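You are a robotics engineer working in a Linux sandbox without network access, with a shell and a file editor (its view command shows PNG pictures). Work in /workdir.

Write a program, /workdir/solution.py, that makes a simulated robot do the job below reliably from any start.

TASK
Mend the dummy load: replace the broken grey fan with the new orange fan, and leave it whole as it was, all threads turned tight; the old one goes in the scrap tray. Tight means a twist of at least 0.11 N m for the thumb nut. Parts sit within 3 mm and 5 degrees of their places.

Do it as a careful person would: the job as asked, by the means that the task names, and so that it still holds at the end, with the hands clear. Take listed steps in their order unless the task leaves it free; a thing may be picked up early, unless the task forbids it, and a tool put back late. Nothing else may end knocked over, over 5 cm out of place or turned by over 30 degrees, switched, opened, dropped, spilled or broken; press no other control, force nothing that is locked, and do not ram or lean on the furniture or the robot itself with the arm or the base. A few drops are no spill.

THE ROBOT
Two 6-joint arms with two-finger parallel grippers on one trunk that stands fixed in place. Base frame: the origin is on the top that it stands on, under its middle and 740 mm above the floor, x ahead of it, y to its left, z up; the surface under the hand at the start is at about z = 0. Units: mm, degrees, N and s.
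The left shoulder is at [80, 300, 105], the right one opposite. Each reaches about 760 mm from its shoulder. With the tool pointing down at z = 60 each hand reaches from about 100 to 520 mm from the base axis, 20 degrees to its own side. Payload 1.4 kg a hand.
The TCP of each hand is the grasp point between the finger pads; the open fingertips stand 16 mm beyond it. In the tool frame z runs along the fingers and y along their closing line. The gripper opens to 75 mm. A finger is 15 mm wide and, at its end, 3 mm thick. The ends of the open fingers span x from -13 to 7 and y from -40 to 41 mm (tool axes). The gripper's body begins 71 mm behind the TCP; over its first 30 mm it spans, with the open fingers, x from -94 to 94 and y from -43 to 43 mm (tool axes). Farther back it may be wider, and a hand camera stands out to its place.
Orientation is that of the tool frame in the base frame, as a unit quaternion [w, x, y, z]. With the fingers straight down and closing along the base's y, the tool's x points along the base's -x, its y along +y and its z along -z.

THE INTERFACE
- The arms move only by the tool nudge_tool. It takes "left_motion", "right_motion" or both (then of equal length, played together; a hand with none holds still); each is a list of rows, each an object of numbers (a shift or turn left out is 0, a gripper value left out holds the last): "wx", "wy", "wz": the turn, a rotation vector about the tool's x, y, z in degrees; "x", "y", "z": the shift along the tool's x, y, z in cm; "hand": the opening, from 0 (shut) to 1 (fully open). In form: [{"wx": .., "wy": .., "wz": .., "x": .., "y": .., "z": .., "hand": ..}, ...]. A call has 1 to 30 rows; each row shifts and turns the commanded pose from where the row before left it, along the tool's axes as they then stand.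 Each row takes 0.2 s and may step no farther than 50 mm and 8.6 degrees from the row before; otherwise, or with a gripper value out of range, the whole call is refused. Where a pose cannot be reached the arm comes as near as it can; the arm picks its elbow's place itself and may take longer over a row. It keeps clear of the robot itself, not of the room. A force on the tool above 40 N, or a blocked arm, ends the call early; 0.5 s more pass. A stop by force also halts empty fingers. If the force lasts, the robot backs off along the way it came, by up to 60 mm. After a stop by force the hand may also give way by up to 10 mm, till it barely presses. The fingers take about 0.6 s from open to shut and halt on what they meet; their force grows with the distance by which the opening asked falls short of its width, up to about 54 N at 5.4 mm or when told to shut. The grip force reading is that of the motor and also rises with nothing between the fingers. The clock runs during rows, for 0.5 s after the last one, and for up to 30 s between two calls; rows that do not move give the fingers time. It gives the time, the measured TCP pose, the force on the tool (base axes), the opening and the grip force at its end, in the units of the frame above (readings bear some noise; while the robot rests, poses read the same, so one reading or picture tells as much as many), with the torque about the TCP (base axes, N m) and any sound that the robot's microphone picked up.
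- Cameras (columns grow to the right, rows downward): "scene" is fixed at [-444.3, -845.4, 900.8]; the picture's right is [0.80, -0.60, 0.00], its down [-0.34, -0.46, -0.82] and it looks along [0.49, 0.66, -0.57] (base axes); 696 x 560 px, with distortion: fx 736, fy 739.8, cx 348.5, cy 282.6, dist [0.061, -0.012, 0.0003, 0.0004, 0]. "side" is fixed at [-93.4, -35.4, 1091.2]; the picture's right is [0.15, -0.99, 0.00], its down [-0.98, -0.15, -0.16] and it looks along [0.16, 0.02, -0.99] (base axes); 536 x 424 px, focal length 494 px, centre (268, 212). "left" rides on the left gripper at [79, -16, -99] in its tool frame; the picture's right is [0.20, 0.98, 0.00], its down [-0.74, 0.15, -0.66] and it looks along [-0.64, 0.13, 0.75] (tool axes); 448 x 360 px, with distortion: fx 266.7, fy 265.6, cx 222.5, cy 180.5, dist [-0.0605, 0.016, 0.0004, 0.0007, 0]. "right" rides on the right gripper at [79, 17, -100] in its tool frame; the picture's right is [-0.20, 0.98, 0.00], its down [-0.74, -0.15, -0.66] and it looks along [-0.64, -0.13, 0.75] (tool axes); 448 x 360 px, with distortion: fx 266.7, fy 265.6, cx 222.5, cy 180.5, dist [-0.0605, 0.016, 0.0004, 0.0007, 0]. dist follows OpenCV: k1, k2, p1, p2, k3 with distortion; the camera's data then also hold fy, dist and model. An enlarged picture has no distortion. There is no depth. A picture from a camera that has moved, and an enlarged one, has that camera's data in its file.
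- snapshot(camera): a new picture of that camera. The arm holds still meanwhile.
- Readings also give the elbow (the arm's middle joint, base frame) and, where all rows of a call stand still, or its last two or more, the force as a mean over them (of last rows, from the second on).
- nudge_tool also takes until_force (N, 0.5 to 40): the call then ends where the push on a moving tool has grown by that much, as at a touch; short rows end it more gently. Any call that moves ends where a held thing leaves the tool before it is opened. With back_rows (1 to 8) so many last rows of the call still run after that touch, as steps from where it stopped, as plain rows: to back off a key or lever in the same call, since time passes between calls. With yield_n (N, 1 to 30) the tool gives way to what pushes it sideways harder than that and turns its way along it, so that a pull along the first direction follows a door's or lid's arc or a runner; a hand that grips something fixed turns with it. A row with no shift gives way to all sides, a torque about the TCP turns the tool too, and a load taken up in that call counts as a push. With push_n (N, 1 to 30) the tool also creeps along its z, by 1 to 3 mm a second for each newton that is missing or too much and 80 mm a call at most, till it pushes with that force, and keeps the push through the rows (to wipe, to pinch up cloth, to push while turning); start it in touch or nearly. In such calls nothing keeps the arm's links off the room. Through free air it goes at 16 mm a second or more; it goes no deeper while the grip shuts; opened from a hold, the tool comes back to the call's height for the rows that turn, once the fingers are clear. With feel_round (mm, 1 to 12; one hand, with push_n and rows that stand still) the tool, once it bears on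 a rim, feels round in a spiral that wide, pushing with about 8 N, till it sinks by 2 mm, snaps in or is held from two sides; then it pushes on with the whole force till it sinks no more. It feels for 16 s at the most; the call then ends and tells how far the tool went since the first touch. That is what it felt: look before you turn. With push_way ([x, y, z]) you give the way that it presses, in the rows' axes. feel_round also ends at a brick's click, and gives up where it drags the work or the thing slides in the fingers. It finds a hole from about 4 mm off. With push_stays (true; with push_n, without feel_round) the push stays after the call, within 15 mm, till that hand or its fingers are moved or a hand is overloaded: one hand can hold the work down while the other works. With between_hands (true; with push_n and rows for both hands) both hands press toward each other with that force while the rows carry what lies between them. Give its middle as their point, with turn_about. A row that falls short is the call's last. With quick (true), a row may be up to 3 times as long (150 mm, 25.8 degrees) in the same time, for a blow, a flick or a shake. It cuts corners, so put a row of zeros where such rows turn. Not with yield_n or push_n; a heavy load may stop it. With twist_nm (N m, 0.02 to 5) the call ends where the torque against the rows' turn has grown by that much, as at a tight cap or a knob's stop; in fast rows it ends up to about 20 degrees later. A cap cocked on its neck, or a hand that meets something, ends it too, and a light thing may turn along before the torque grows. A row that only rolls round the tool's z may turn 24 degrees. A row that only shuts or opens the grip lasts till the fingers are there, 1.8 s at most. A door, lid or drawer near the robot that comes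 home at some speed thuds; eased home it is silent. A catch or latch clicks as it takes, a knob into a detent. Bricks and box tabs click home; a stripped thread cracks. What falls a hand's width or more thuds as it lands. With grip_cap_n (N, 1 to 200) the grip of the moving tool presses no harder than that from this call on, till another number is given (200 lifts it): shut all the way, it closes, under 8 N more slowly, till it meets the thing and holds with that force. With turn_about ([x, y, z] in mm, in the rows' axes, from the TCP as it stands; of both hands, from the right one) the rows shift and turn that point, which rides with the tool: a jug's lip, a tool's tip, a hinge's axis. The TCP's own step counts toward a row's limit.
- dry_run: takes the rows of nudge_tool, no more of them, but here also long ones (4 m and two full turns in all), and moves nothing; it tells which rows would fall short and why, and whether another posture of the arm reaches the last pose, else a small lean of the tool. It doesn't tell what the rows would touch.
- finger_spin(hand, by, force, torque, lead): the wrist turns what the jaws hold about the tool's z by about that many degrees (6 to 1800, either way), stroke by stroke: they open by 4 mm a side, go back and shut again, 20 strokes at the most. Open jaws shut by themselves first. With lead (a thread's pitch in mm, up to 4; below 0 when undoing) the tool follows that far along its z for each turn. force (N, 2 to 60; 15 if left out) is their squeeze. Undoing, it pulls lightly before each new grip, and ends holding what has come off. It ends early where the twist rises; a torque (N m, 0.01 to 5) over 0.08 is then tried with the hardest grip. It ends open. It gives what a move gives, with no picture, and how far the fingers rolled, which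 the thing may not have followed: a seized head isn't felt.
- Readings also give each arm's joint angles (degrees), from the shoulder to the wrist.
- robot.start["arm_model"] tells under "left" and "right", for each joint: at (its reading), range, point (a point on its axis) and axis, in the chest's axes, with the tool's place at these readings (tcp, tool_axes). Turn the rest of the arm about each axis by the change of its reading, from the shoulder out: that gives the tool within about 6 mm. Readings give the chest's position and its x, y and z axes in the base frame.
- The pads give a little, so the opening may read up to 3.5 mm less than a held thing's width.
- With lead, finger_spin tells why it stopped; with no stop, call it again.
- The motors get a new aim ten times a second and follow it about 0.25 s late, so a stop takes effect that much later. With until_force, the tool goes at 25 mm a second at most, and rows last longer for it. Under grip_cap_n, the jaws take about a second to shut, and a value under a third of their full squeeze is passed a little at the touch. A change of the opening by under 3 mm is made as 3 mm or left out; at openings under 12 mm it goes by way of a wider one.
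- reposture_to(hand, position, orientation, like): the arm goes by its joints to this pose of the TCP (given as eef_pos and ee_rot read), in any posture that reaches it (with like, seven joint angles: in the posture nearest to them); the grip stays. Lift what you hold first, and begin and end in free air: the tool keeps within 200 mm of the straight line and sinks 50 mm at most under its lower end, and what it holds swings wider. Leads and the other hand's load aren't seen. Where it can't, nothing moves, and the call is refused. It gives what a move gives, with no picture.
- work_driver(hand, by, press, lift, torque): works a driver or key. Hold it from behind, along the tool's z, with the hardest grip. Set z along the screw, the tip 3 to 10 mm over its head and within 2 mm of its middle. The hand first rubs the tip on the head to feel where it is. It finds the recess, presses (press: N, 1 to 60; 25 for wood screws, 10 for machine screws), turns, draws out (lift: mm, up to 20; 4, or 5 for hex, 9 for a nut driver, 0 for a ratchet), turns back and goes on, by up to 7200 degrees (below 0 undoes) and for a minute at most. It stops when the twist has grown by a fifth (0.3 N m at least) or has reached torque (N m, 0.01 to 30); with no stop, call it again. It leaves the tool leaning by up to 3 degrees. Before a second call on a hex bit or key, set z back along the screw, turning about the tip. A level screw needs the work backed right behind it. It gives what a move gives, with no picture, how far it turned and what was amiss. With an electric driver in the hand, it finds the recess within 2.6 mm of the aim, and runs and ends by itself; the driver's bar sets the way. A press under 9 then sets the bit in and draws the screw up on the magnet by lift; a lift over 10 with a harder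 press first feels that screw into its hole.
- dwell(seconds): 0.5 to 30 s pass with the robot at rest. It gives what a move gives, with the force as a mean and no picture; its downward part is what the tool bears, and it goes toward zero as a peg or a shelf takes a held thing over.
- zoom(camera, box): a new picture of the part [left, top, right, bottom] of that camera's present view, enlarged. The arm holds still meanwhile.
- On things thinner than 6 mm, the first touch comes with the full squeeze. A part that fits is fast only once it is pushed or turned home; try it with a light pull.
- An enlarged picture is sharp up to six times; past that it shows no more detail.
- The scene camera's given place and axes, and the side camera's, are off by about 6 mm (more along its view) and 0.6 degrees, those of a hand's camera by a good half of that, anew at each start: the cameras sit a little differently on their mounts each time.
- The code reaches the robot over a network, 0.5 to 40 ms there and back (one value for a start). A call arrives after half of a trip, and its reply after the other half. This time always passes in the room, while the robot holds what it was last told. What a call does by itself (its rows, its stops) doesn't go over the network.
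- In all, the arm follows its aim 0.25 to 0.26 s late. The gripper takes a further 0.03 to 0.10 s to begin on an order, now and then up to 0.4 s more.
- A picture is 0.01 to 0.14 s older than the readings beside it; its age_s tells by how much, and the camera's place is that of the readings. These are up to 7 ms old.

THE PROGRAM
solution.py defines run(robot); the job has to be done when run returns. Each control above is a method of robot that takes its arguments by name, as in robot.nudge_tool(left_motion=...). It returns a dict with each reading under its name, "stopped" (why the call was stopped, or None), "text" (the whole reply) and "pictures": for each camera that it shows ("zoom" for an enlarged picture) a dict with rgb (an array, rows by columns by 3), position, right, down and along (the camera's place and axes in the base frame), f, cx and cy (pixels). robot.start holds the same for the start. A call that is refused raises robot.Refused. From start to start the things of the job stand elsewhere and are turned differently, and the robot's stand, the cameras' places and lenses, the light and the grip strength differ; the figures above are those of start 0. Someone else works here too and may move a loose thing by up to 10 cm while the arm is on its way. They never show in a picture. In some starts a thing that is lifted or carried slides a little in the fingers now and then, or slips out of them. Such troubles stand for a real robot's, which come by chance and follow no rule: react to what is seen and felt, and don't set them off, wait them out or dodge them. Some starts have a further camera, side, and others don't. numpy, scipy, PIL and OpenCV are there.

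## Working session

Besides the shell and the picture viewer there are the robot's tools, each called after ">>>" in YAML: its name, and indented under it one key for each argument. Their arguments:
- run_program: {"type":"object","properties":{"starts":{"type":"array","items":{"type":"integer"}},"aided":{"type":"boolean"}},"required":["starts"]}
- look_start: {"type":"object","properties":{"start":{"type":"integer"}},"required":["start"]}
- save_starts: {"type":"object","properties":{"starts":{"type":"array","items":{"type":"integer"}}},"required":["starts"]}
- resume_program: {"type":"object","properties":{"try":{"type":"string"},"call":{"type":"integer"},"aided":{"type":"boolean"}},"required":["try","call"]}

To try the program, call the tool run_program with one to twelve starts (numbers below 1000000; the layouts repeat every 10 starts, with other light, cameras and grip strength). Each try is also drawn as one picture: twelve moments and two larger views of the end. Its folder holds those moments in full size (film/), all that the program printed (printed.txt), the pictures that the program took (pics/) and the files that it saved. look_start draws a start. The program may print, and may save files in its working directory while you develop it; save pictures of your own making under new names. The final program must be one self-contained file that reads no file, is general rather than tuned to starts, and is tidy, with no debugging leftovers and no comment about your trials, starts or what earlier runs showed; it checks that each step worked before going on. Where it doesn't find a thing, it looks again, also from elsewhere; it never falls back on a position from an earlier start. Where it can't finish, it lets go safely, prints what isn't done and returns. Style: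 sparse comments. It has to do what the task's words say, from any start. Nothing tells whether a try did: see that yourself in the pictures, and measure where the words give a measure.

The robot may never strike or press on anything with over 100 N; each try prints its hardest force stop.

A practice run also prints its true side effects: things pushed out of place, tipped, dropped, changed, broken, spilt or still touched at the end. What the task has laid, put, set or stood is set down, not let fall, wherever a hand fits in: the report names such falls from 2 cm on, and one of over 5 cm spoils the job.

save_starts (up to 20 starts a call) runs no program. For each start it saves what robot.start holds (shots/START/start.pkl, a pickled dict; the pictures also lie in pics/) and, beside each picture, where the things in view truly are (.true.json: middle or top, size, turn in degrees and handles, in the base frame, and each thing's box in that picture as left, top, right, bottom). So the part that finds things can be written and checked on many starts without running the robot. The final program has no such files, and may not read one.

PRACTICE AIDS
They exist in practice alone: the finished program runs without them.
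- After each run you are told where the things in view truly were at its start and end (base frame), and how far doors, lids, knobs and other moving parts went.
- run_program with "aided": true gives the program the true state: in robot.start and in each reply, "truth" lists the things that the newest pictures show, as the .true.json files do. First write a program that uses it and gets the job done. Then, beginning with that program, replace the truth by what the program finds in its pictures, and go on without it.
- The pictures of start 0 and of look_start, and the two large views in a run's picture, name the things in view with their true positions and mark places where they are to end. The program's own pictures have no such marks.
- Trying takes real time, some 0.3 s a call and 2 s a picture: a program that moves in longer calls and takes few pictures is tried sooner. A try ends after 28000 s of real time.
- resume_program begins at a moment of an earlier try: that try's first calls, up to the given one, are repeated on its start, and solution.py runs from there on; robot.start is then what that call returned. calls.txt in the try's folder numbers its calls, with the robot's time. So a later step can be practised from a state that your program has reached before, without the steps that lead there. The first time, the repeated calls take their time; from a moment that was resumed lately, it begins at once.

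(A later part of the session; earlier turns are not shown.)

```bash
cd /workdir; cat dev/p3_chain.py dev/p4_arm.py dev/p5_world.py
```

```text
# ---------------------------------------------------------------- arms

JOINTS = [0, 1, 3, 4, 5, 6]


class Chain:
    """An arm's kinematics. Joint angles and poses may come in stacks."""

    def __init__(self, model, chest):
        self.at = np.array(model["at"])[JOINTS]
        self.limits = np.array(model["range"])[JOINTS]
        self.points = np.array(model["point"])[JOINTS] + chest
        self.axes = unit(np.array(model["axis"])[JOINTS])
        self.skews = np.cross(np.eye(3), self.axes[:, None])
        self.tool = pose(np.array(model["tcp"]) + chest, nearest_rotation(np.array(model["tool_axes"]).T))
        self.base = self.points[0, :2]

    def links(self, q):
        """The tool's pose, and the joints' axes and points."""
        angles = np.radians(q - self.at)[..., None, None]
        turns = np.eye(3) + np.sin(angles) * self.skews + (1 - np.cos(angles)) * (self.skews @ self.skews)
        T, axes, points = np.tile(np.eye(4), np.shape(q)[:-1] + (1, 1)), [], []
        for i in range(6):
            axes.append(T[..., :3, :3] @ self.axes[i])
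            points.append(T[..., :3, :3] @ self.points[i] + T[..., :3, 3])
            T[..., :3, :3] = T[..., :3, :3] @ turns[..., i, :, :]
            T[..., :3, 3] = points[i] - T[..., :3, :3] @ self.points[i]
        return T @ self.tool, np.stack(axes, -2), np.stack(points, -2)

    def state(self, q):
        """The tool's pose and its Jacobian (per degree)."""
        T, axes, points = self.links(q)
        shifts = np.radians(np.cross(axes, T[..., None, :3, 3] - points))
        return T, np.concatenate([shifts, axes], -1).swapaxes(-1, -2)

    def forward(self, q):
        return self.links(q)[0]

    def bearing(self, p):
        return np.degrees(np.arctan2(p[..., 1] - self.base[1], p[..., 0] - self.base[0]))

    def solve(self, T, q=None):
        """Joint angles for the pose, whatever the limits; NaN if the arm is too short."""
        if q is None:
            bearing = self.bearing(T[..., :3, 3])
            roll = wrap(np.degrees(np.arctan2(-T[..., 0, 1], T[..., 1, 1])) - bearing)
            q = np.stack(np.broadcast_arrays(bearing * self.axes[0, 2], 15, 90, 75, 90, roll * self.axes[5, 2]), -1)
        q = np.nan_to_num(np.array(q, float), nan=45)
        for _ in range(14):
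            F, J = self.state(q)
            e = gap(F, T)
            solved = np.abs(e).max(-1, keepdims=True) < 0.005
            if solved.all():
                break
            Jt = J.swapaxes(-1, -2)
            d = np.linalg.solve(Jt @ J + 1e-4 * np.eye(6), Jt @ e[..., None])[..., 0]
            q += d * 25 / np.maximum(np.abs(d).max(-1, keepdims=True), 25)
        return np.where(solved, q, np.nan)

    def slack(self, q):
        """Degrees left to the nearest joint limit."""
        return np.nan_to_num(np.minimum(q - self.limits[:, 0], self.limits[:, 1] - q).min(-1), nan=-90)

SHORT = "out of reach"


def carried_to(J, tool, point):
    """The tool's Jacobian, for a point that rides with the tool."""
    return np.vstack([J[:3] + np.radians(np.cross(J[3:].T, point - tool[:3, 3])).T, J[3:]])


class Arm:
    """One arm. Its true joint angles are the read ones plus offsets, which the cameras find out."""

    def __init__(self, robot, side):
        self.robot, self.side = robot, side
        start = robot.start
        self.chain = Chain(start["arm_model"][side], np.array(start["chest position"]))
        self.offset = np.zeros(6)
        # How far the aim has to lead each joint, upward and downward, before friction lets it move.
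        self.lead = np.array([[0.4, 0.85, 0.9, 0.65, 0.72, 0.8], [0.4, 1.05, 1.0, 0.75, 0.72, 0.85]])
        self.aim = None
        self.held = None
        self.note(start)
        self.view = Picture(start["pictures"][side])
        self.mount = self.given = inv(self.read) @ self.view.T
        self.first = self.q
        self.calibrated = False

    def note(self, reply):
        w, x, y, z = reply[self.side + "_ee_rot"]
        self.reply = reply
        self.read = pose(reply[self.side + "_eef_pos"], Rotation.from_quat((x, y, z, w)).as_matrix())
        self.width = reply[self.side + "_gripper_width"]
        q = np.array(reply[self.side + "_joint angles"])[JOINTS]
        F, J = self.chain.state(q)
        weight = np.array([25, 25, 25, 150, 150, 150])
        self.q = q + np.linalg.solve(J.T * weight @ J + 500 * np.eye(6), J.T * weight @ gap(F, self.read))
        return reply

    @property
    def joints(self):
        return self.q + self.offset

    @property
    def tool(self):
        return self.chain.forward(self.joints)

    def slack(self, q):
        return self.chain.slack(q - self.offset)

    def resync(self):
        """Sets the aim, which cannot be read, to where the arm is."""
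        T = self.chain.forward(self.q)
        x, y, z, w = Rotation.from_matrix(T[:3, :3]).as_quat().tolist()
        self.aim = self.q.copy()
        self.note(self.robot.reposture_to(hand=self.side, position=T[:3, 3].tolist(), orientation=[w, x, y, z],
                                          like=self.reply[self.side + "_joint angles"]))

    def nudge(self, rows, **options):
        reply = self.note(self.robot.nudge_tool(**{self.side + "_motion": rows}, **options))
        stopped = reply["stopped"] or (SHORT if SHORT in reply["text"] else None)
        if stopped or "push_n" in options:
            self.aim = None
        if self.held and (self.width < self.held.width - 6 or "left the tool" in (stopped or "")):
            raise Lost(self.release())
        return stopped

    def release(self):
        thing, self.held = self.held, None
        thing.X, thing.in_hand = self.tool @ thing.in_hand, None
        return thing

    def play(self, aims, still=0, width=None, **options):
        """Takes the aim through these joint angles, a row for each. Tells why it was stopped, if it was."""
        rows, A = [], self.chain.forward(self.aim)
        for q in aims:
            B = self.chain.forward(q)
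            while True:
                d, w = (B[:3, 3] - A[:3, 3]) @ A[:3, :3], rotvec(inv(A) @ B)
                n = np.ceil(max(norm(d) / 48, norm(w) / (25 if options.get("quick") else 8.4), 1e-6))
                rows.append(dict(zip(("x", "y", "z", "wx", "wy", "wz"), (np.r_[d / 10, w] / n).tolist())))
                A = A @ pose(d / n, rot(w / n))
                if n == 1:
                    break
        rows += [{"x": 0.0} for _ in range(still)]
        if width is not None:
            rows[0]["hand"] = float(np.clip(width / 75, 0, 1))
        if len(aims):
            self.aim = np.array(aims[-1])
        for i in range(0, len(rows), 30):
            stopped = self.nudge(rows[i:i + 30], **options)
            if stopped:
                return stopped

    def follow(self, path, still=1, **options):
        """Moves through true joint angles, the aim leading each joint by its friction."""
        if self.aim is None:
            self.resync()
        at, aim, aims, way = self.q.copy(), self.aim.copy(), [], np.zeros(6)
        for q in path:
            q = np.clip(q - self.offset, self.chain.limits[:, 0] + 1.1, self.chain.limits[:, 1] - 1.1)
            moves = np.abs(q - at) > 0.04
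            way = np.where(moves, np.sign(q - at), way)
            at = np.where(moves, q, at)
            aim = np.where(moves, q + np.where(way > 0, self.lead[0], -self.lead[1]),
                           np.clip(aim, at - 0.8 * self.lead[1], at + 0.8 * self.lead[0]))
            aims.append(aim)
        return self.play(aims, still, **options)

    def line(self, T, step=20.0, start=None):
        """True joint angles along the straight way to a tool pose."""
        q = self.joints if start is None else start
        A = self.chain.forward(q)
        e = gap(A, T)
        n = int(max(norm(e[:3]) / step, norm(e[3:]) / min(7.0, step / 2))) + 1
        path = []
        for k in np.arange(1, n + 1) / n:
            q = self.chain.solve(pose(A[:3, 3] + k * e[:3], rot(k * e[3:]) @ A[:3, :3]), q)
            if self.slack(q) < -2:
                raise Trouble("a place is out of the arm's reach")
            path.append(q)
        return path

    def go(self, T, step=20.0, **options):
        return self.follow(self.line(T, step), **options)

    def settle(self, T, within=(0.5, 0.5, 1.0, 0.6, 0.6, 0.6), point=(0, 0, 16), tries=5):
        """Brings a point of the tool close to its place at T, moving as few joints as will do."""
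        within = np.array(within, float)
        subsets = [list(c) for n in range(1, 7) for c in itertools.combinations(range(6), n)]
        for attempt in range(tries + 1):
            tool, J = self.chain.state(self.joints)
            e = gap(tool @ pose(point), T @ pose(point)) / within
            if max(norm(e[:2]), abs(e[2]), norm(e[3:5]), abs(e[5])) < 1:
                return True
            if attempt == tries:
                return False
            J = carried_to(J, tool, apply(tool, point)) / within[:, None]
            options = []
            for s in subsets:
                d = np.linalg.solve(J[:, s].T @ J[:, s] + 0.01 * np.eye(len(s)), J[:, s].T @ e)
                options.append((np.sum((J[:, s] @ d - e) ** 2) + np.sum((0.09 * J[:, s]) ** 2), s, d))
            _, s, d = min(options, key=lambda o: o[0])
            before, goal = self.q, self.joints
            goal[s] += d
            if np.abs(d).max() > 12 or self.follow([goal]):
                return False
            for j, step in zip(s, d):
                way = np.sign(step)
                if abs(step) > 0.04:
                    short = way * (goal[j] - self.joints[j])
                    stuck = way * (self.q[j] - before[j]) < 0.06
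                    change = max(0.08, 0.6 * short) if stuck else 0.4 * short
                    self.lead[int(way < 0), j] = np.clip(self.lead[int(way < 0), j] + change, 0.25, 1.6)

    def grip(self, width, force=None):
        if self.aim is None:
            self.resync()
        self.play([], 1, width, **({} if force is None else {"grip_cap_n": force}))

    def balls(self, Q, width, held=None):
        """Balls (x, y, z, radius) that cover the arm, the hand and what it holds, for each row of joint angles."""
        blade = [(x, y, z, r) for xs, y, z, r in (((-4, 4), 1.5, 13.5, 2.5), ((-10, -3, 3), 2, 7, 3.5),
                                                  ((-16, -7, 2), 3, -2, 4.5), ((-24, -12, 0), 4, -13, 6),
                                                  ((-36, -19, -2), 7, -28, 9), ((-55, -30, -6), 11, -48, 14),
                                                  ((-86,), 12, -72, 10))
                 for x in xs]
        hand = [(x, side * (width / 2 + y), z, r) for side in (1, -1) for x, y, z, r in blade]
        hand += [(x, y, -88, 18) for x in (-77, -44, -10) for y in (-30, 0, 30)]
        hand += [(-44, 0, z, 40) for z in (-125, -175, -225)] + [(*self.mount[:3, 3] + (5, 0, -8), 20), (35, 0, -125, 18)]
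        if held:
            hand += [(*p, 0) for p in apply(held.in_hand, held.lattice)]
        hand = np.array(hand)
        T, _, joints = self.chain.links(Q)
        P = hand[:, :3] @ T[:, :3, :3].swapaxes(1, 2) + T[:, None, :3, 3]
        links = [joints[:, i] + k * (joints[:, i + 1] - joints[:, i]) for i in (1, 2, 3) for k in (0.25, 0.5, 0.75, 1)]
        radii = np.r_[hand[:, 3], np.full(len(links), 45.0)]
        return np.concatenate([P, np.stack(links, 1)], 1), radii

    def folded(self, Q):
        """How far the hand is from its own upper arm, which is thickest at the shoulder."""
        P, radii = self.balls(Q, 75)
        joints = self.chain.links(Q)[2]
        P, bone = P[:, :-12] - joints[:, None, 1], (joints[:, 2] - joints[:, 1])[:, None]
        along = np.clip(np.sum(P * bone, -1) / np.sum(bone * bone, -1), 0, 1)
        apart = np.minimum(norm(P - along[..., None] * bone, axis=-1) - 50, norm(P, axis=-1) - 73)
        return (apart - radii[:-12]).min(1)

    # The hand's camera

    def picture(self, points=None, margin=0.0):
        """A new picture, enlarged to hold the points with a margin (mm) if any are given."""
        for _ in range(4):
            self.view.T = self.tool @ self.mount
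            pic = photograph(self.robot, self.side, self.view, points, margin)
            say('crept', norm(pic.eye - (self.read @ self.given)[:3, 3]))
            if norm(pic.eye - (self.read @ self.given)[:3, 3]) < 2:
                break
            self.note(self.robot.dwell(seconds=0.5))
        pic.T = self.view.T
        return pic

    def calibrate(self):
        """Finds how the camera sits on the hand from where it sees the fingers."""
        nominal, fingers = self.mount, fingers_model(self.width)
        pics = [self.picture(), self.picture(apply(self.tool, [(0, -48, 10), (0, 48, 10), (0, 0, -25)]), 8)]
        pics[0].T = pics[1].T
        fits = [fit(pics, fingers, X, [3] * 3 + [0.3] * 3, (4, 3, 2, 1), prior=self.tool)
                for X in sweep(pics[0], fingers, [self.tool], 12)]
        best = max(fits, key=lambda f: f.share)
        if best.share > 0.6:
            self.mount, self.calibrated = inv(best.X) @ self.tool @ nominal, True
        return best.share

    def in_the_way(self):
        things = [(fingers_model(self.width), self.tool)]
        return things + ([(self.held.model, self.tool @ self.held.in_hand)] if self.held else [])


def photograph(robot, camera, view, points=None, margin=0.0):
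    if points is None:
        return Picture(robot.snapshot(camera=camera)["pictures"][camera])
    points = np.asarray(points, float)
    uv = np.clip(view.project(points), 0, view.size)
    pad = margin * view.f[0] / max(view.depth(points).mean(), 50.0)
    low, high = np.maximum(uv.min(0) - pad, 0), np.minimum(uv.max(0) + pad, view.size)
    half = view.size / 2 * np.clip(((high - low) / view.size).max(), 1 / 6, 1)
    middle = np.clip((low + high) / 2, half, view.size - half)
    corners = np.clip(np.rint([middle - half, middle + half]), 0, view.size).astype(int)
    return Picture(robot.zoom(camera=camera, box=corners.ravel().tolist())["pictures"]["zoom"])


# ---------------------------------------------------------------- where things are

class Eyes:
    """Measures poses with the hand cameras, and learns the arms' joint offsets from them (a Kalman filter)."""

    PLAY = np.diag(np.square([0.15, 0.2, 0.2, 0.2, 0.15, 0.2]))
    PLANAR = [0, 1, 5]

    def __init__(self, arms):
        self.arms = arms
        self.P = np.diag([1.5 ** 2] * 12 + [15.0 ** 2, 15.0 ** 2, 5.0 ** 2])
        self.anchor = None

    def move_anchor(self, X, doubt):
        self.anchor = np.array([X[0, 3], X[1, 3], yaw_of(X)])
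        self.P[12:], self.P[:, 12:] = 0, 0
        self.P[12:, 12:] = np.diag(np.square([doubt[0], doubt[0], doubt[1]]))

    def match(self, pics, model, guess, spread, others, least=0.55):
        """Fits the model near the guess; where that is poor, it is sought over the whole range of doubt."""
        deviation = np.sqrt(np.diag(spread))
        reach, turn = 2.5 * deviation[:3].max(), 2.0 * deviation[5]
        best = Fit(guess)
        if reach < 6:
            best = fit(pics, model, guess, spread, (3, 2, 1.5, 1), others)
        if best.share < least + 0.15:
            centre, n = apply(guess, model.centre), int(min(turn, 180) / 4)
            poses = [turned(guess, (0, 0, 4 * k), centre) for k in range(-n, n + 1)]
            for X in sweep(pics[0], model, poses, max(reach, 8), others, 4):
                for coarse in ((), (12, 8, 6)) if reach > 12 else ((),):
                    f = fit(pics, model, X, spread, (*coarse, 4, 3, 2, 1.5, 1), others, guess)
                    best = max(best, f, key=lambda f: f.share)
        return best

    def measure(self, arm, model, guess, doubt=None, alike=(), least=0.55, height=0.6, lean=0.25, others=()):
        """The pose of a model that stands near the guess; doubt: mm and degrees, None for the anchor.
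        alike: turns that leave it looking nearly the same, and have to be ruled out. height, lean: doubt about these."""
        tool, J = arm.chain.state(arm.joints)
        centre = apply(guess, model.centre)
        J = carried_to(J, tool, centre)
        k = 6 * self.arms.index(arm)
        H = np.zeros((6, 15))
        H[:, k:k + 6] = -J
        S = J @ self.PLAY @ J.T + np.diag(np.square([0.4, 0.4, height, lean, lean, 0.25]))
        if doubt is None:
            H[self.PLANAR, 12:] = np.eye(3)
        else:
            S[self.PLANAR, self.PLANAR] += np.square([doubt[0], doubt[0], doubt[1]])
        S += H @ self.P @ H.T
        pics = [arm.picture(apply(guess, model.points), 4 + 2.5 * np.sqrt(S.diagonal()[:2].max()))]
        tool, others = arm.tool, [*arm.in_the_way(), *others]
        f = self.match(pics, model, guess, S, others, least)
        for turn, X in [(flat(0, 0, 0, a), f.X) for a in alike]:
            other = fit(pics, model, X @ turn, S, (3, 2, 1.5, 1), others)
            say('alike', f.share, other.share)
            if other.share > f.share + 0.01:
                f = other
        guess = min([guess @ flat(0, 0, 0, a) for a in (0, *alike)], key=lambda G: norm(gap(G, f.X)[3:]))
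        if f.share < least:
            return None
        e = gap(guess @ pose(model.centre), f.X @ pose(model.centre))
        K = self.P @ H.T @ np.linalg.inv(S)
        d = K @ e
        if e @ np.linalg.solve(S, e) < 40 and (doubt or abs(wrap(yaw_of(guess) - self.anchor[2])) < 45):
            self.P -= K @ (S - f.cov) @ K.T
            for i, a in enumerate(self.arms):
                a.offset = a.offset + d[6 * i:6 * i + 6]
            self.anchor += d[12:]
        elif doubt is None:
            self.move_anchor(f.X, (2, 1))
        return arm.tool @ inv(tool) @ f.X

    def in_hand(self, arm, doubt=(1.5, 3.0), least=0.5):
        """Measures anew how the held thing sits in the fingers; gives the picture, or None if it isn't there."""
        thing = arm.held
        pic = arm.picture(apply(arm.tool @ thing.in_hand, thing.model.points), 4 + 2 * doubt[0])
        tool = arm.tool
        guess = tool @ thing.in_hand
        spread = np.diag(np.square([doubt[0]] * 3 + [doubt[1]] * 3))
        f = self.match([pic], thing.model, guess, spread, arm.in_the_way()[:1], least)
        if f.share < least:
            return None
        thing.in_hand = inv(tool) @ f.X
        return pic
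```

```bash
cd /workdir; cat dev/p6_room.py dev/p7_find.py
```

```text
# ---------------------------------------------------------------- the room

VAGUE, KNOWN = (14.0, 6.0), (2.5, 1.5)
# A fallen thing is taken with the hand leaning by TIP, and is let go SHY degrees short of its next rest.
TIP, SHY = 36, 10


class Thing:
    """X: its pose as last seen. seat: its pose on the load, while it is there. home: where it belongs there.
    tint: its telling colour, with the height and radius of that. period: the turn after which it looks the same."""

    def __init__(self, name, model, tint=None, period=360, width=0.0, grasps=(), home=None):
        self.name, self.model, self.tint, self.period, self.width, self.home = name, model, tint, period, width, home
        self.rests, self.holds = [np.eye(4)], [np.array(grasps)]
        self.X = self.seat = self.in_hand = None
        self.doubt, self.alike = VAGUE, ()
        low, high = model.points.min(0), model.points.max(0)
        self.lattice = np.array(list(itertools.product(*np.linspace(low, high, 4).T)))
        self.radius = norm(model.points[:, :2], axis=1).max()
        self.opening = min(width + 15, 75)

    def grounded(self, R):
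        """Its pose, turned by R, with its middle over the origin and its lowest point level with that."""
        X = pose(R=R) @ pose(-self.model.centre)
        return raised(X, -apply(X, self.model.points)[:, 2].min())

    def attitudes(self):
        """The ways in which it may lean on something."""
        tilts = range(0, 166 if len(self.rests) > 1 else 61, 15)
        return [self.grounded(rot(w) @ rot((0, 0, spin))) for tilt in tilts
                for w in circle(0, 0, 0, tilt, int(24 * np.sin(np.radians(tilt))) + 1)
                for spin in range(0, min(self.period, 90), 13)]

    def may_fall(self, tilts):
        """Adds how it rests when it has fallen over by each of these angles, and how it is taken there."""
        for tilt in tilts:
            rest = self.grounded(rot((0, tilt, 0)))
            leans = [(TIP, 0), *itertools.product((0, 25, -25), (0, 180))]
            self.rests.append(rest)
            self.holds.append(np.array([inv(rest) @ pose((0, 0, 6), rot((0, lean, 0))) @ down(0, 0, 0, yaw) @ pose((1, 0, -13))
                                        for lean, yaw in leans]))

    @property
    def fallen(self):
        """Which of its rests it is in; 0 is upright."""
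        loose = self.seat is None and self.X is not None
        return int(np.argmax([rest[2, :3] @ self.X[2, :3] for rest in self.rests])) if loose else 0

    @property
    def rest(self):
        return self.rests[self.fallen]

    @property
    def grasps(self):
        return self.holds[self.fallen]


class Room:
    """Knows what stands where, and how much room that leaves an arm."""

    def __init__(self, arms):
        self.arms = arms
        around = lambda yaws, back=0, z=21: [flat(0, 0, 0, a) @ down(back, 0, z) @ pose(R=rot((0, tilt, 0)))
                                             for a in yaws for tilt in (0, 25, -25)]
        # A fan is taken by its plain sides, or else by its upper rim, above the plug.
        sides = around((90, 270), -3) + around((0, 180), -3, 33.5)
        self.load = Thing("load", load_model(), ("green", 14, 75))
        self.nuts = [Thing("thumb nut", nut_model(), ("brass", 18, 10), 1, 20, around(range(0, 360, 30), 0, 30),
                           flat(*stud, GUARD_TOP)) for stud in STUDS]
        self.guard = Thing("guard", guard_model(), ("white", 7, 28), 90, 46, around(range(0, 360, 30), 0, 23), flat(0, 0, FAN_TOP))
        self.old = Thing("grey fan", fan_model(False), ("black", 18, 30), 360, 60, sides, flat(0, 0, SINK_TOP))
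        self.new = Thing("orange fan", fan_model(True), ("orange", 20, 24), 360, 60, sides, flat(0, 0, SINK_TOP))
        self.tray = Thing("tray", tray_model(), ("red", 18, 68), 180)
        self.leaflet = Thing("leaflet", leaflet_model())
        self.stand = Thing("stand", stand_model([arm.chain.base for arm in arms]))
        self.stand.X, self.stand.doubt = np.eye(4), KNOWN
        self.parts = [*self.nuts, self.guard, self.old, self.new]
        self.things = [self.load, *self.parts, self.tray, self.leaflet, self.stand]
        for thing in (*self.nuts, self.guard, self.old):
            thing.seat = thing.home
        for nut in self.nuts:
            nut.may_fall((76, 90, 180))
        self.leaflet.doubt = (25.0, 6.0)
        self.load.alike, self.old.alike, self.new.alike = (180,), (90, 180, 270), (90, 180, 270)
        self.shunned, self.barred = [], []
        self.table = self.table_colour = None
        self.chance = np.random.default_rng(0)

    def where(self, thing):
        return thing.X if thing.seat is None else None if self.load.X is None else self.load.X @ thing.seat

    def foot(self, thing):
        """The level pose on the ground under a thing, however it lies."""
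        return self.where(thing) @ inv(thing.rest)

    def level(self, thing):
        """The nearest pose in which a loose thing lies squarely on what is under it."""
        foot = self.foot(thing)
        floors = (0, self.floor(thing, foot[:3, 3])) if thing in self.parts else (0,)
        return flat(*foot[:2, 3], min(floors, key=lambda z: abs(z - foot[2, 3] + 2)), yaw_of(foot)) @ thing.rest

    def askew(self, thing):
        e = gap(thing.X, self.level(thing))
        return thing in self.parts and (abs(e[2]) > 4 or norm(e[3:]) > (10 if thing.fallen else 4))

    def could_lie(self, thing, X):
        """Whether a part at X would rest on something, and neither sink into that nor be taken for its twin."""
        P = apply(X, np.vstack([thing.model.points, thing.model.centre]))
        room = np.minimum(self.distance(P, [thing, self.leaflet, self.stand], wary=False), P[:, 2])
        twins = [self.where(t) for t in self.standing([thing]) if t.width == thing.width]
        borne = room[P[:, 2] < P[:, 2].min() + 3].min() < 12 or self.floor(thing, P[-1]) > P[:, 2].min() - 6
        return borne and room.min() > -11 and room[-1] > 0 and all(norm(gap(X, Y)[:3]) > 18 for Y in twins)

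    def neighbours(self, thing, p):
        """The models and poses of what may hide a part of a thing at p."""
        return [(t.model, self.where(t)) for t in self.standing([thing, self.leaflet, self.stand])
                if t.doubt == KNOWN or t.seat is not None if norm(self.where(t)[:2, 3] - p[:2]) < t.radius + thing.radius + 30]

    def screened(self, eye, P):
        """Which of the points are seen against the robot or the leaflet, or not at all."""
        screens = [(t.model, t.X) for t in (self.leaflet, self.stand) if t.X is not None]
        hit = covered(eye, P, screens + [arm.in_the_way()[0] for arm in self.arms], 3.0, 1.2)
        for arm in self.arms:
            centres, radii = arm.balls(arm.joints[None], arm.width)
            for c, r in zip(centres[0, radii > 30] - eye, radii[radii > 30]):
                hit |= (unit(P - eye) @ c > np.sqrt(max(c @ c - r * r, 0))) & (norm(c) < norm(P - eye, axis=1) + r)
        return hit

    def standing(self, but=()):
        return [t for t in self.things if t not in but and t.in_hand is None and self.where(t) is not None]

    def assembly(self, but=None):
        """The model of the load with what is on it."""
        model = self.load.model
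        for thing in self.parts:
            if thing.seat is not None and thing is not but:
                model = model.plus(thing.model, thing.seat)
        return model

    def distance(self, P, but=(), far=100.0, wary=True):
        """How far points are from the standing things (if wary, less the doubt about these); far at the most."""
        result = np.full(P.shape[:-1], far)
        for thing in self.standing(but):
            local = apply(inv(self.where(thing)), P)
            near = np.all((local > thing.lattice[0] - far) & (local < thing.lattice[-1] + far), -1)
            doubt = wary * ((thing if thing.seat is None else self.load).doubt[0] - KNOWN[0])
            for s in thing.model.solids if near.any() else ():
                d = (local[near] @ s.planes[:, :3].T + s.planes[:, 3]).max(1)
                result[near] = np.minimum(result[near], d - doubt)
        return result

    def clearance(self, arm, Q, width, held=None, but=(), wary=False):
        P, radii = arm.balls(Q, width, held)
        # The farther from the fingertips, the less exactly the hand's place is known.
        room = (np.minimum(self.distance(P, but, 75.0, wary), P[..., 2]) - radii - 8 * (radii > 15)).min(1)
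        room = np.minimum(room, arm.folded(Q))
        return np.minimum(room, self.apart(arm, Q, self.other(arm).joints) - 20) if wary else room

    def other(self, arm):
        return self.arms[1 - self.arms.index(arm)]

    def apart(self, arm, Q, q):
        """How far the arm at each of Q is from the other arm at q."""
        P, radii = arm.balls(Q, 75, arm.held)
        O, sizes = self.other(arm).balls(q[None], 75)
        big = sizes > 8
        return (norm(P[:, :, None] - O[0, big], axis=-1) - radii[:, None] - sizes[big]).min((1, 2))

    def overhang(self, arm, Q):
        """How much farther than at first the arm stands out over the table's edges, where walls may be."""
        P, radii = arm.balls(np.vstack([arm.first, Q]), 75)
        out = (P[..., :2] @ self.table[:, :2].T + self.table[:, 2] + radii[:, None]).max(1)
        return (out[1:] - out[0].clip(0)).max(1).clip(0)

    def merit(self, arm, tools, thing, rise):
        """How well the arm can take or leave the thing at each of the tool poses; -inf where it cannot."""
        flattened = tools.reshape(-1, 4, 4)
        merit = np.full(len(flattened), -np.inf)
        Q = arm.chain.solve(flattened)
        for T in (T for a, T in self.barred if a is arm):
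            Q[norm(gap(flattened, T) / (25, 25, 200, 15, 15, 20), axis=1) < 1] = np.nan
        ok = np.flatnonzero(arm.slack(Q) > 3)
        if len(ok):
            above = arm.chain.solve(raised(flattened[ok], rise), Q[ok])
            slack = np.minimum(arm.slack(Q[ok]), arm.slack(above))
            ok, above, slack = ok[slack > 3], above[slack > 3], slack[slack > 3]
        if len(ok):
            room = np.minimum(self.clearance(arm, Q[ok], thing.opening, but=[thing]),
                              self.clearance(arm, above, thing.opening, but=[thing]))
            P, radii = arm.balls(Q[ok], thing.opening)
            wide = (self.distance(P[:, radii > 8], [thing]) - radii[radii > 8]).min(1)
            value = np.minimum(slack, 15) / 15 + np.minimum(room, 5) / 5 + np.minimum(wide, 30) / 30
            value -= np.abs(Q[ok, 5]) / 300 + (norm(flattened[ok, :2, 3] - arm.chain.base, axis=1) - 330).clip(0) / 100
            value -= 16 * (1 + flattened[ok, 2, 2]) + self.overhang(arm, Q[ok]) / 50 + (45 - arm.folded(Q[ok])).clip(0) / 12
            fits = (room > (-3 if arm.held is thing and thing.fallen else 0.5)) & (wide > 0)
            merit[ok] = np.where(fits, value, -np.inf)
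        return merit.reshape(tools.shape[:-2])

    def floor(self, thing, point):
        """The height of what lies under a point."""
        column = np.c_[np.tile(point[:2], (210, 1)), np.arange(105, 0, -0.5)]
        solid = self.distance(column, [thing, self.leaflet, self.stand], 5.0, False) < 0
        return column[solid.argmax(), 2] if solid.any() else 0.0

    def free_spots(self, thing):
        """Points on the table with room for the thing and the fingers."""
        grid = np.stack(np.meshgrid(np.arange(-100, 600, 20.0), np.arange(-700, 701, 20.0), [10.0]), -1).reshape(-1, 3)
        free = within(self.table, grid, thing.radius + 30)
        for arm in self.arms:
            free &= norm(grid[:, :2] - arm.chain.base, axis=1) > 170
        for p in self.shunned:
            free &= norm(grid[:, :2] - p, axis=1) > 80
        grid = grid[free]
        return grid[self.distance(grid, [thing]) > thing.radius + 25, :2]

    def route(self, arm, T, width):
        """Joint angles that lead to the pose, round or over what is in the way."""
        A, base = arm.tool, arm.chain.base
        start, goal = arm.joints, arm.chain.solve(T)
        if arm.slack(goal) < 1:
            raise NoWay("a place is out of the arm's reach")

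        def via(T, height, reach):
            out = T[:2, 3] - base
            T = shifted(T, (*out * (min(reach / norm(out), 1) - 1), 0))
            Q = arm.chain.solve(np.array([raised(T, z) for z in np.linspace(max(height - T[2, 3], 0), 0, 6)]))
            return list(Q[arm.slack(Q) > 2][:1])

        def anywhere():
            k, r = self.chance.uniform((0, 140), (1, 400))
            b = k * arm.chain.bearing(A[:3, 3]) + (1 - k) * arm.chain.bearing(T[:3, 3]) + self.chance.uniform(-30, 30)
            p = base + r * np.array([np.cos(np.radians(b)), np.sin(np.radians(b))])
            return via(down(*p, 60, b + self.chance.uniform(-110, 110)), self.chance.uniform(90, 165), r)

        def weigh(vias):
            path = [start]
            for q in [*vias, goal]:
                span = np.abs((q - path[-1]) / (4.5, 4, 4, 6, 6, 7)).max()
                if span > 0.1:
                    path += [*np.linspace(path[-1], q, int(span) + 2)[1:], q]
            path = np.array(path + [goal])
            room = self.clearance(arm, path, max(width, arm.width), arm.held, wary=True)
            tools = arm.chain.forward(path)
            steps = norm(gap(tools[:-1], tools[1:]), axis=1)
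            out = self.overhang(arm, path)
            beyond = (out[1:] - out[[0, -1]].max()).clip(0) / 5
            cost = steps @ (1 + (25 - room[1:]).clip(0) ** 2 / 40 + bool(arm.held) * tools[1:, 2, 3] / 100 + beyond)
            way = np.r_[0, np.cumsum(steps)]
            least = np.minimum(room[0] - 1 + way / 15, room[-1] - 1 + (way[-1] - way) / 15).clip(None, 3)
            return cost if np.all(room > least) else np.inf, path[1:]

        low = (arm.held and self.load.X is not None) or norm(gap(A, T)[:2]) < 40
        heights = (0, 90, 115, 140, 160) if low else (140, 160)
        ends = [(via(A, z, 999), via(T, z, 999)) for z in heights]
        options = [weigh(a + via(A, z, r) + via(T, z, r) + b) for z, (a, b) in zip(heights, ends) for r in (999, 290, 200)]
        for k in range(300):
            if np.isfinite([o[0] for o in options]).sum() >= (3 if k else 1):
                break
            a, b = ends[-1 - k % len(ends)]
            options.append(weigh(a + anywhere() + (anywhere() if k % 3 == 2 else []) + b))
        cost, path = min(options, key=lambda o: o[0])
        if np.isinf(cost):
            raise NoWay("the arm finds no free way")
        return path


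# ---------------------------------------------------------------- finding things

def chroma(rgb):
    return rgb / (rgb.sum(-1, keepdims=True) + 1e-6)


def ground(step, z=0.0, x=(-400, 900), y=(-900, 900)):
    return np.stack(np.meshgrid(np.arange(*x, step), np.arange(*y, step), [float(z)]), -1)[:, :, 0]


def within(outline, P, margin=0.0):
    return (P[..., :2] @ outline[:, :2].T + outline[:, 2]).max(-1) < -margin


def sampled(pic, P, image=None):
    """The picture's colours at a grid of points, and which of these it shows."""
    uv = pic.project(P)
    return pic.colours(uv, image), pic.inside(uv) & (unit(P - pic.eye) @ pic.T[:3, 2] > 0.6)


def table_colour(pic, P):
    """The commonest strong colour at the points."""
    rgb, seen = sampled(pic, P)
    rgb = rgb[seen & (rgb.sum(-1) > 90) & (norm(chroma(rgb) - 1 / 3, axis=-1) > 0.05)]
    if len(rgb) < 50:
        return None
    votes = norm(chroma(rgb)[:, None] - chroma(rgb)[::len(rgb) // 50], axis=-1) < 0.025
    return np.median(rgb[votes[:, votes.sum(0).argmax()]], 0)


def tints(pic, table):
    """Masks of the picture for the colours that tell the things apart."""
    like = lambda colour: norm(chroma(pic.smooth) - chroma(colour), axis=-1) < 0.45 * norm(chroma(colour) - 1 / 3)
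    if like(table).mean() > 0.03:
        table = np.median(pic.smooth[like(table)], 0)
    hue, strength, value = np.moveaxis(cv2.cvtColor(pic.smooth, cv2.COLOR_RGB2HSV), -1, 0)
    value = value / table.max()
    coloured = lambda middle, span: (np.abs(wrap(hue - middle)) < span) & (strength > 0.45) & (value > 0.15)
    masks = dict(table=like(table) & (value > 0.2), red=coloured(0, 10), orange=coloured(19, 9),
                 brass=coloured(48, 17), green=coloured(138, 22),
                 white=(strength < 0.22) & (value > 0.85), black=(strength < 0.4) & (value < 0.55))
    return {name: mask.astype(np.float32) for name, mask in masks.items()}


def table_outline(pics, table):
    """The half planes (a, b, c: a x + b y + c < 0) that bound what the pictures show of the table."""
    P = ground(10)
    found = np.zeros(P.shape[:2], bool)
    for pic in pics:
        shown, seen = sampled(pic, P, tints(pic, table)["table"])
        found |= cv2.erode(np.uint8((shown > 0.5) & seen), np.ones((3, 3))) > 0
    if found.sum() < 100:
        raise Trouble("the table cannot be made out")
    return ConvexHull(P[found][:, :2]).equations


def spots(pic, masks, thing, room):
    """Places where the picture shows the thing's colour, with the table or the like round it: score, x, y."""
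    tint, height, radius = thing.tint
    P = ground(5, height)
    mine, seen = sampled(pic, P, masks[tint])
    backdrop = sampled(pic, P, masks["table"] + (thing in room.parts) * (masks["red"] + masks["green"]))[0].clip(0, 1)
    seen &= within(room.table, P, -10)
    seen[seen] = ~room.screened(pic.eye, P[seen])

    def mean(image, inner, outer):
        r = 5 * norm(np.mgrid[-30:31, -30:31], axis=0)
        ring = np.float32((r >= inner) & (r <= outer))
        return cv2.filter2D(np.float32(image * seen), -1, ring / ring.sum())

    around = thing.radius + 5, thing.radius + 35
    score = mean(mine, 0, radius) * (1 - mean(backdrop, 0, radius))
    score *= 0.1 + mean(backdrop, *around) / mean(1, *around).clip(0.6)
    size = 2 * int(thing.radius / 5) + 1
    peaks = (score >= cv2.dilate(score, np.ones((size, size)))) & (score > 0.012)
    return np.c_[score[peaks], P[peaks][:, :2]]


def tinted(pic, mask, thing, X, others):
    """How much of the thing, if it is at X, is seen within the mask."""
    P = apply(X, 0.35 * thing.model.centre + 0.65 * thing.lattice)
    shown, seen = (a[:, 0] for a in sampled(pic, P[:, None], mask))
    seen &= ~covered(pic.eye, P, others)
    return shown[seen].sum() / max(seen.sum(), 1)


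def find_leaflet(pics, table, outline):
    """The pose at which the leaflet covers white, and hides the table, in all the pictures; None if there is none."""
    along = np.linspace(-200, 200, 9)
    pages = np.array([(x, side * 90 * (1 - z / 265), z) for x in along for side in (1, -1) for z in (5, 70, 150, 245)])
    around = np.array([(x, y, 0) for x in along for y in (-112, 112)] + [(x, y, 0) for x in (-225, 225) for y in (-85, -30, 30, 85)])
    masks = [tints(pic, table) for pic in pics]

    def scores(places):
        c, s = np.cos(np.radians(places[:, 2:])), np.sin(np.radians(places[:, 2:]))
        put = lambda P: np.stack([places[:, :1] + c * P[:, 0] - s * P[:, 1], places[:, 1:2] + s * P[:, 0] + c * P[:, 1],
                                  0 * c + P[:, 2]], -1)
        total = np.where(within(outline, put(pages[pages[:, 2] < 10]), -40).all(1), 0, -np.inf)
        ok = np.flatnonzero(total == 0)
        for rows in np.array_split(ok, len(ok) // 20000 + 1) if len(ok) else ():
            inner, outer = put(pages)[rows], put(around)[rows]
            for pic, mask in zip(pics, masks):
                for P, image in ((inner, 0.5 * mask["white"] - 2 * mask["table"]), (outer, 2 * mask["table"] - 0.7)):
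                    value, seen = sampled(pic, P, cv2.blur(image, (3, 3)))
                    total[rows] += np.sum(value * seen, 1)
        return total

    grid = lambda *ranges: np.array(list(itertools.product(*(np.arange(*r) for r in ranges))), float)
    places = grid((-300, 800, 25), (-800, 801, 25), (0, 180, 7.5))
    places = places[within(outline, places, 50)]
    places = places[np.argsort(-scores(places))[:12]]
    places = (places[:, None] + grid((-15, 16, 5), (-15, 16, 5), (-6, 7, 1.5))).reshape(-1, 3)
    total = scores(places)
    x, y, yaw = places[total.argmax()]
    return flat(x, y, 0, yaw) if total.max() > 15 else None


def recognise(pic, model, poses, radius, others=(), lean=0.7):
    """The best fit of the model near any of the poses."""
    spread = [radius, radius, 3.3 + lean, lean, lean, 15]
    fits = []
    for X in sweep(pic, model, poses, radius, others, 8):
        start = min(poses, key=lambda Y: norm(gap(X, Y)[3:]))
        uv = pic.project(apply(X, model.centre))
        X = shifted(start, pic.at_height(uv, apply(start, model.centre)[2]) - apply(start, model.centre))
        fits.append(fit([pic], model, X, spread, (6, 4, 3, 2, 1.5, 1), others))
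    return max(fits, key=lambda f: f.share, default=Fit(poses[0]))
```

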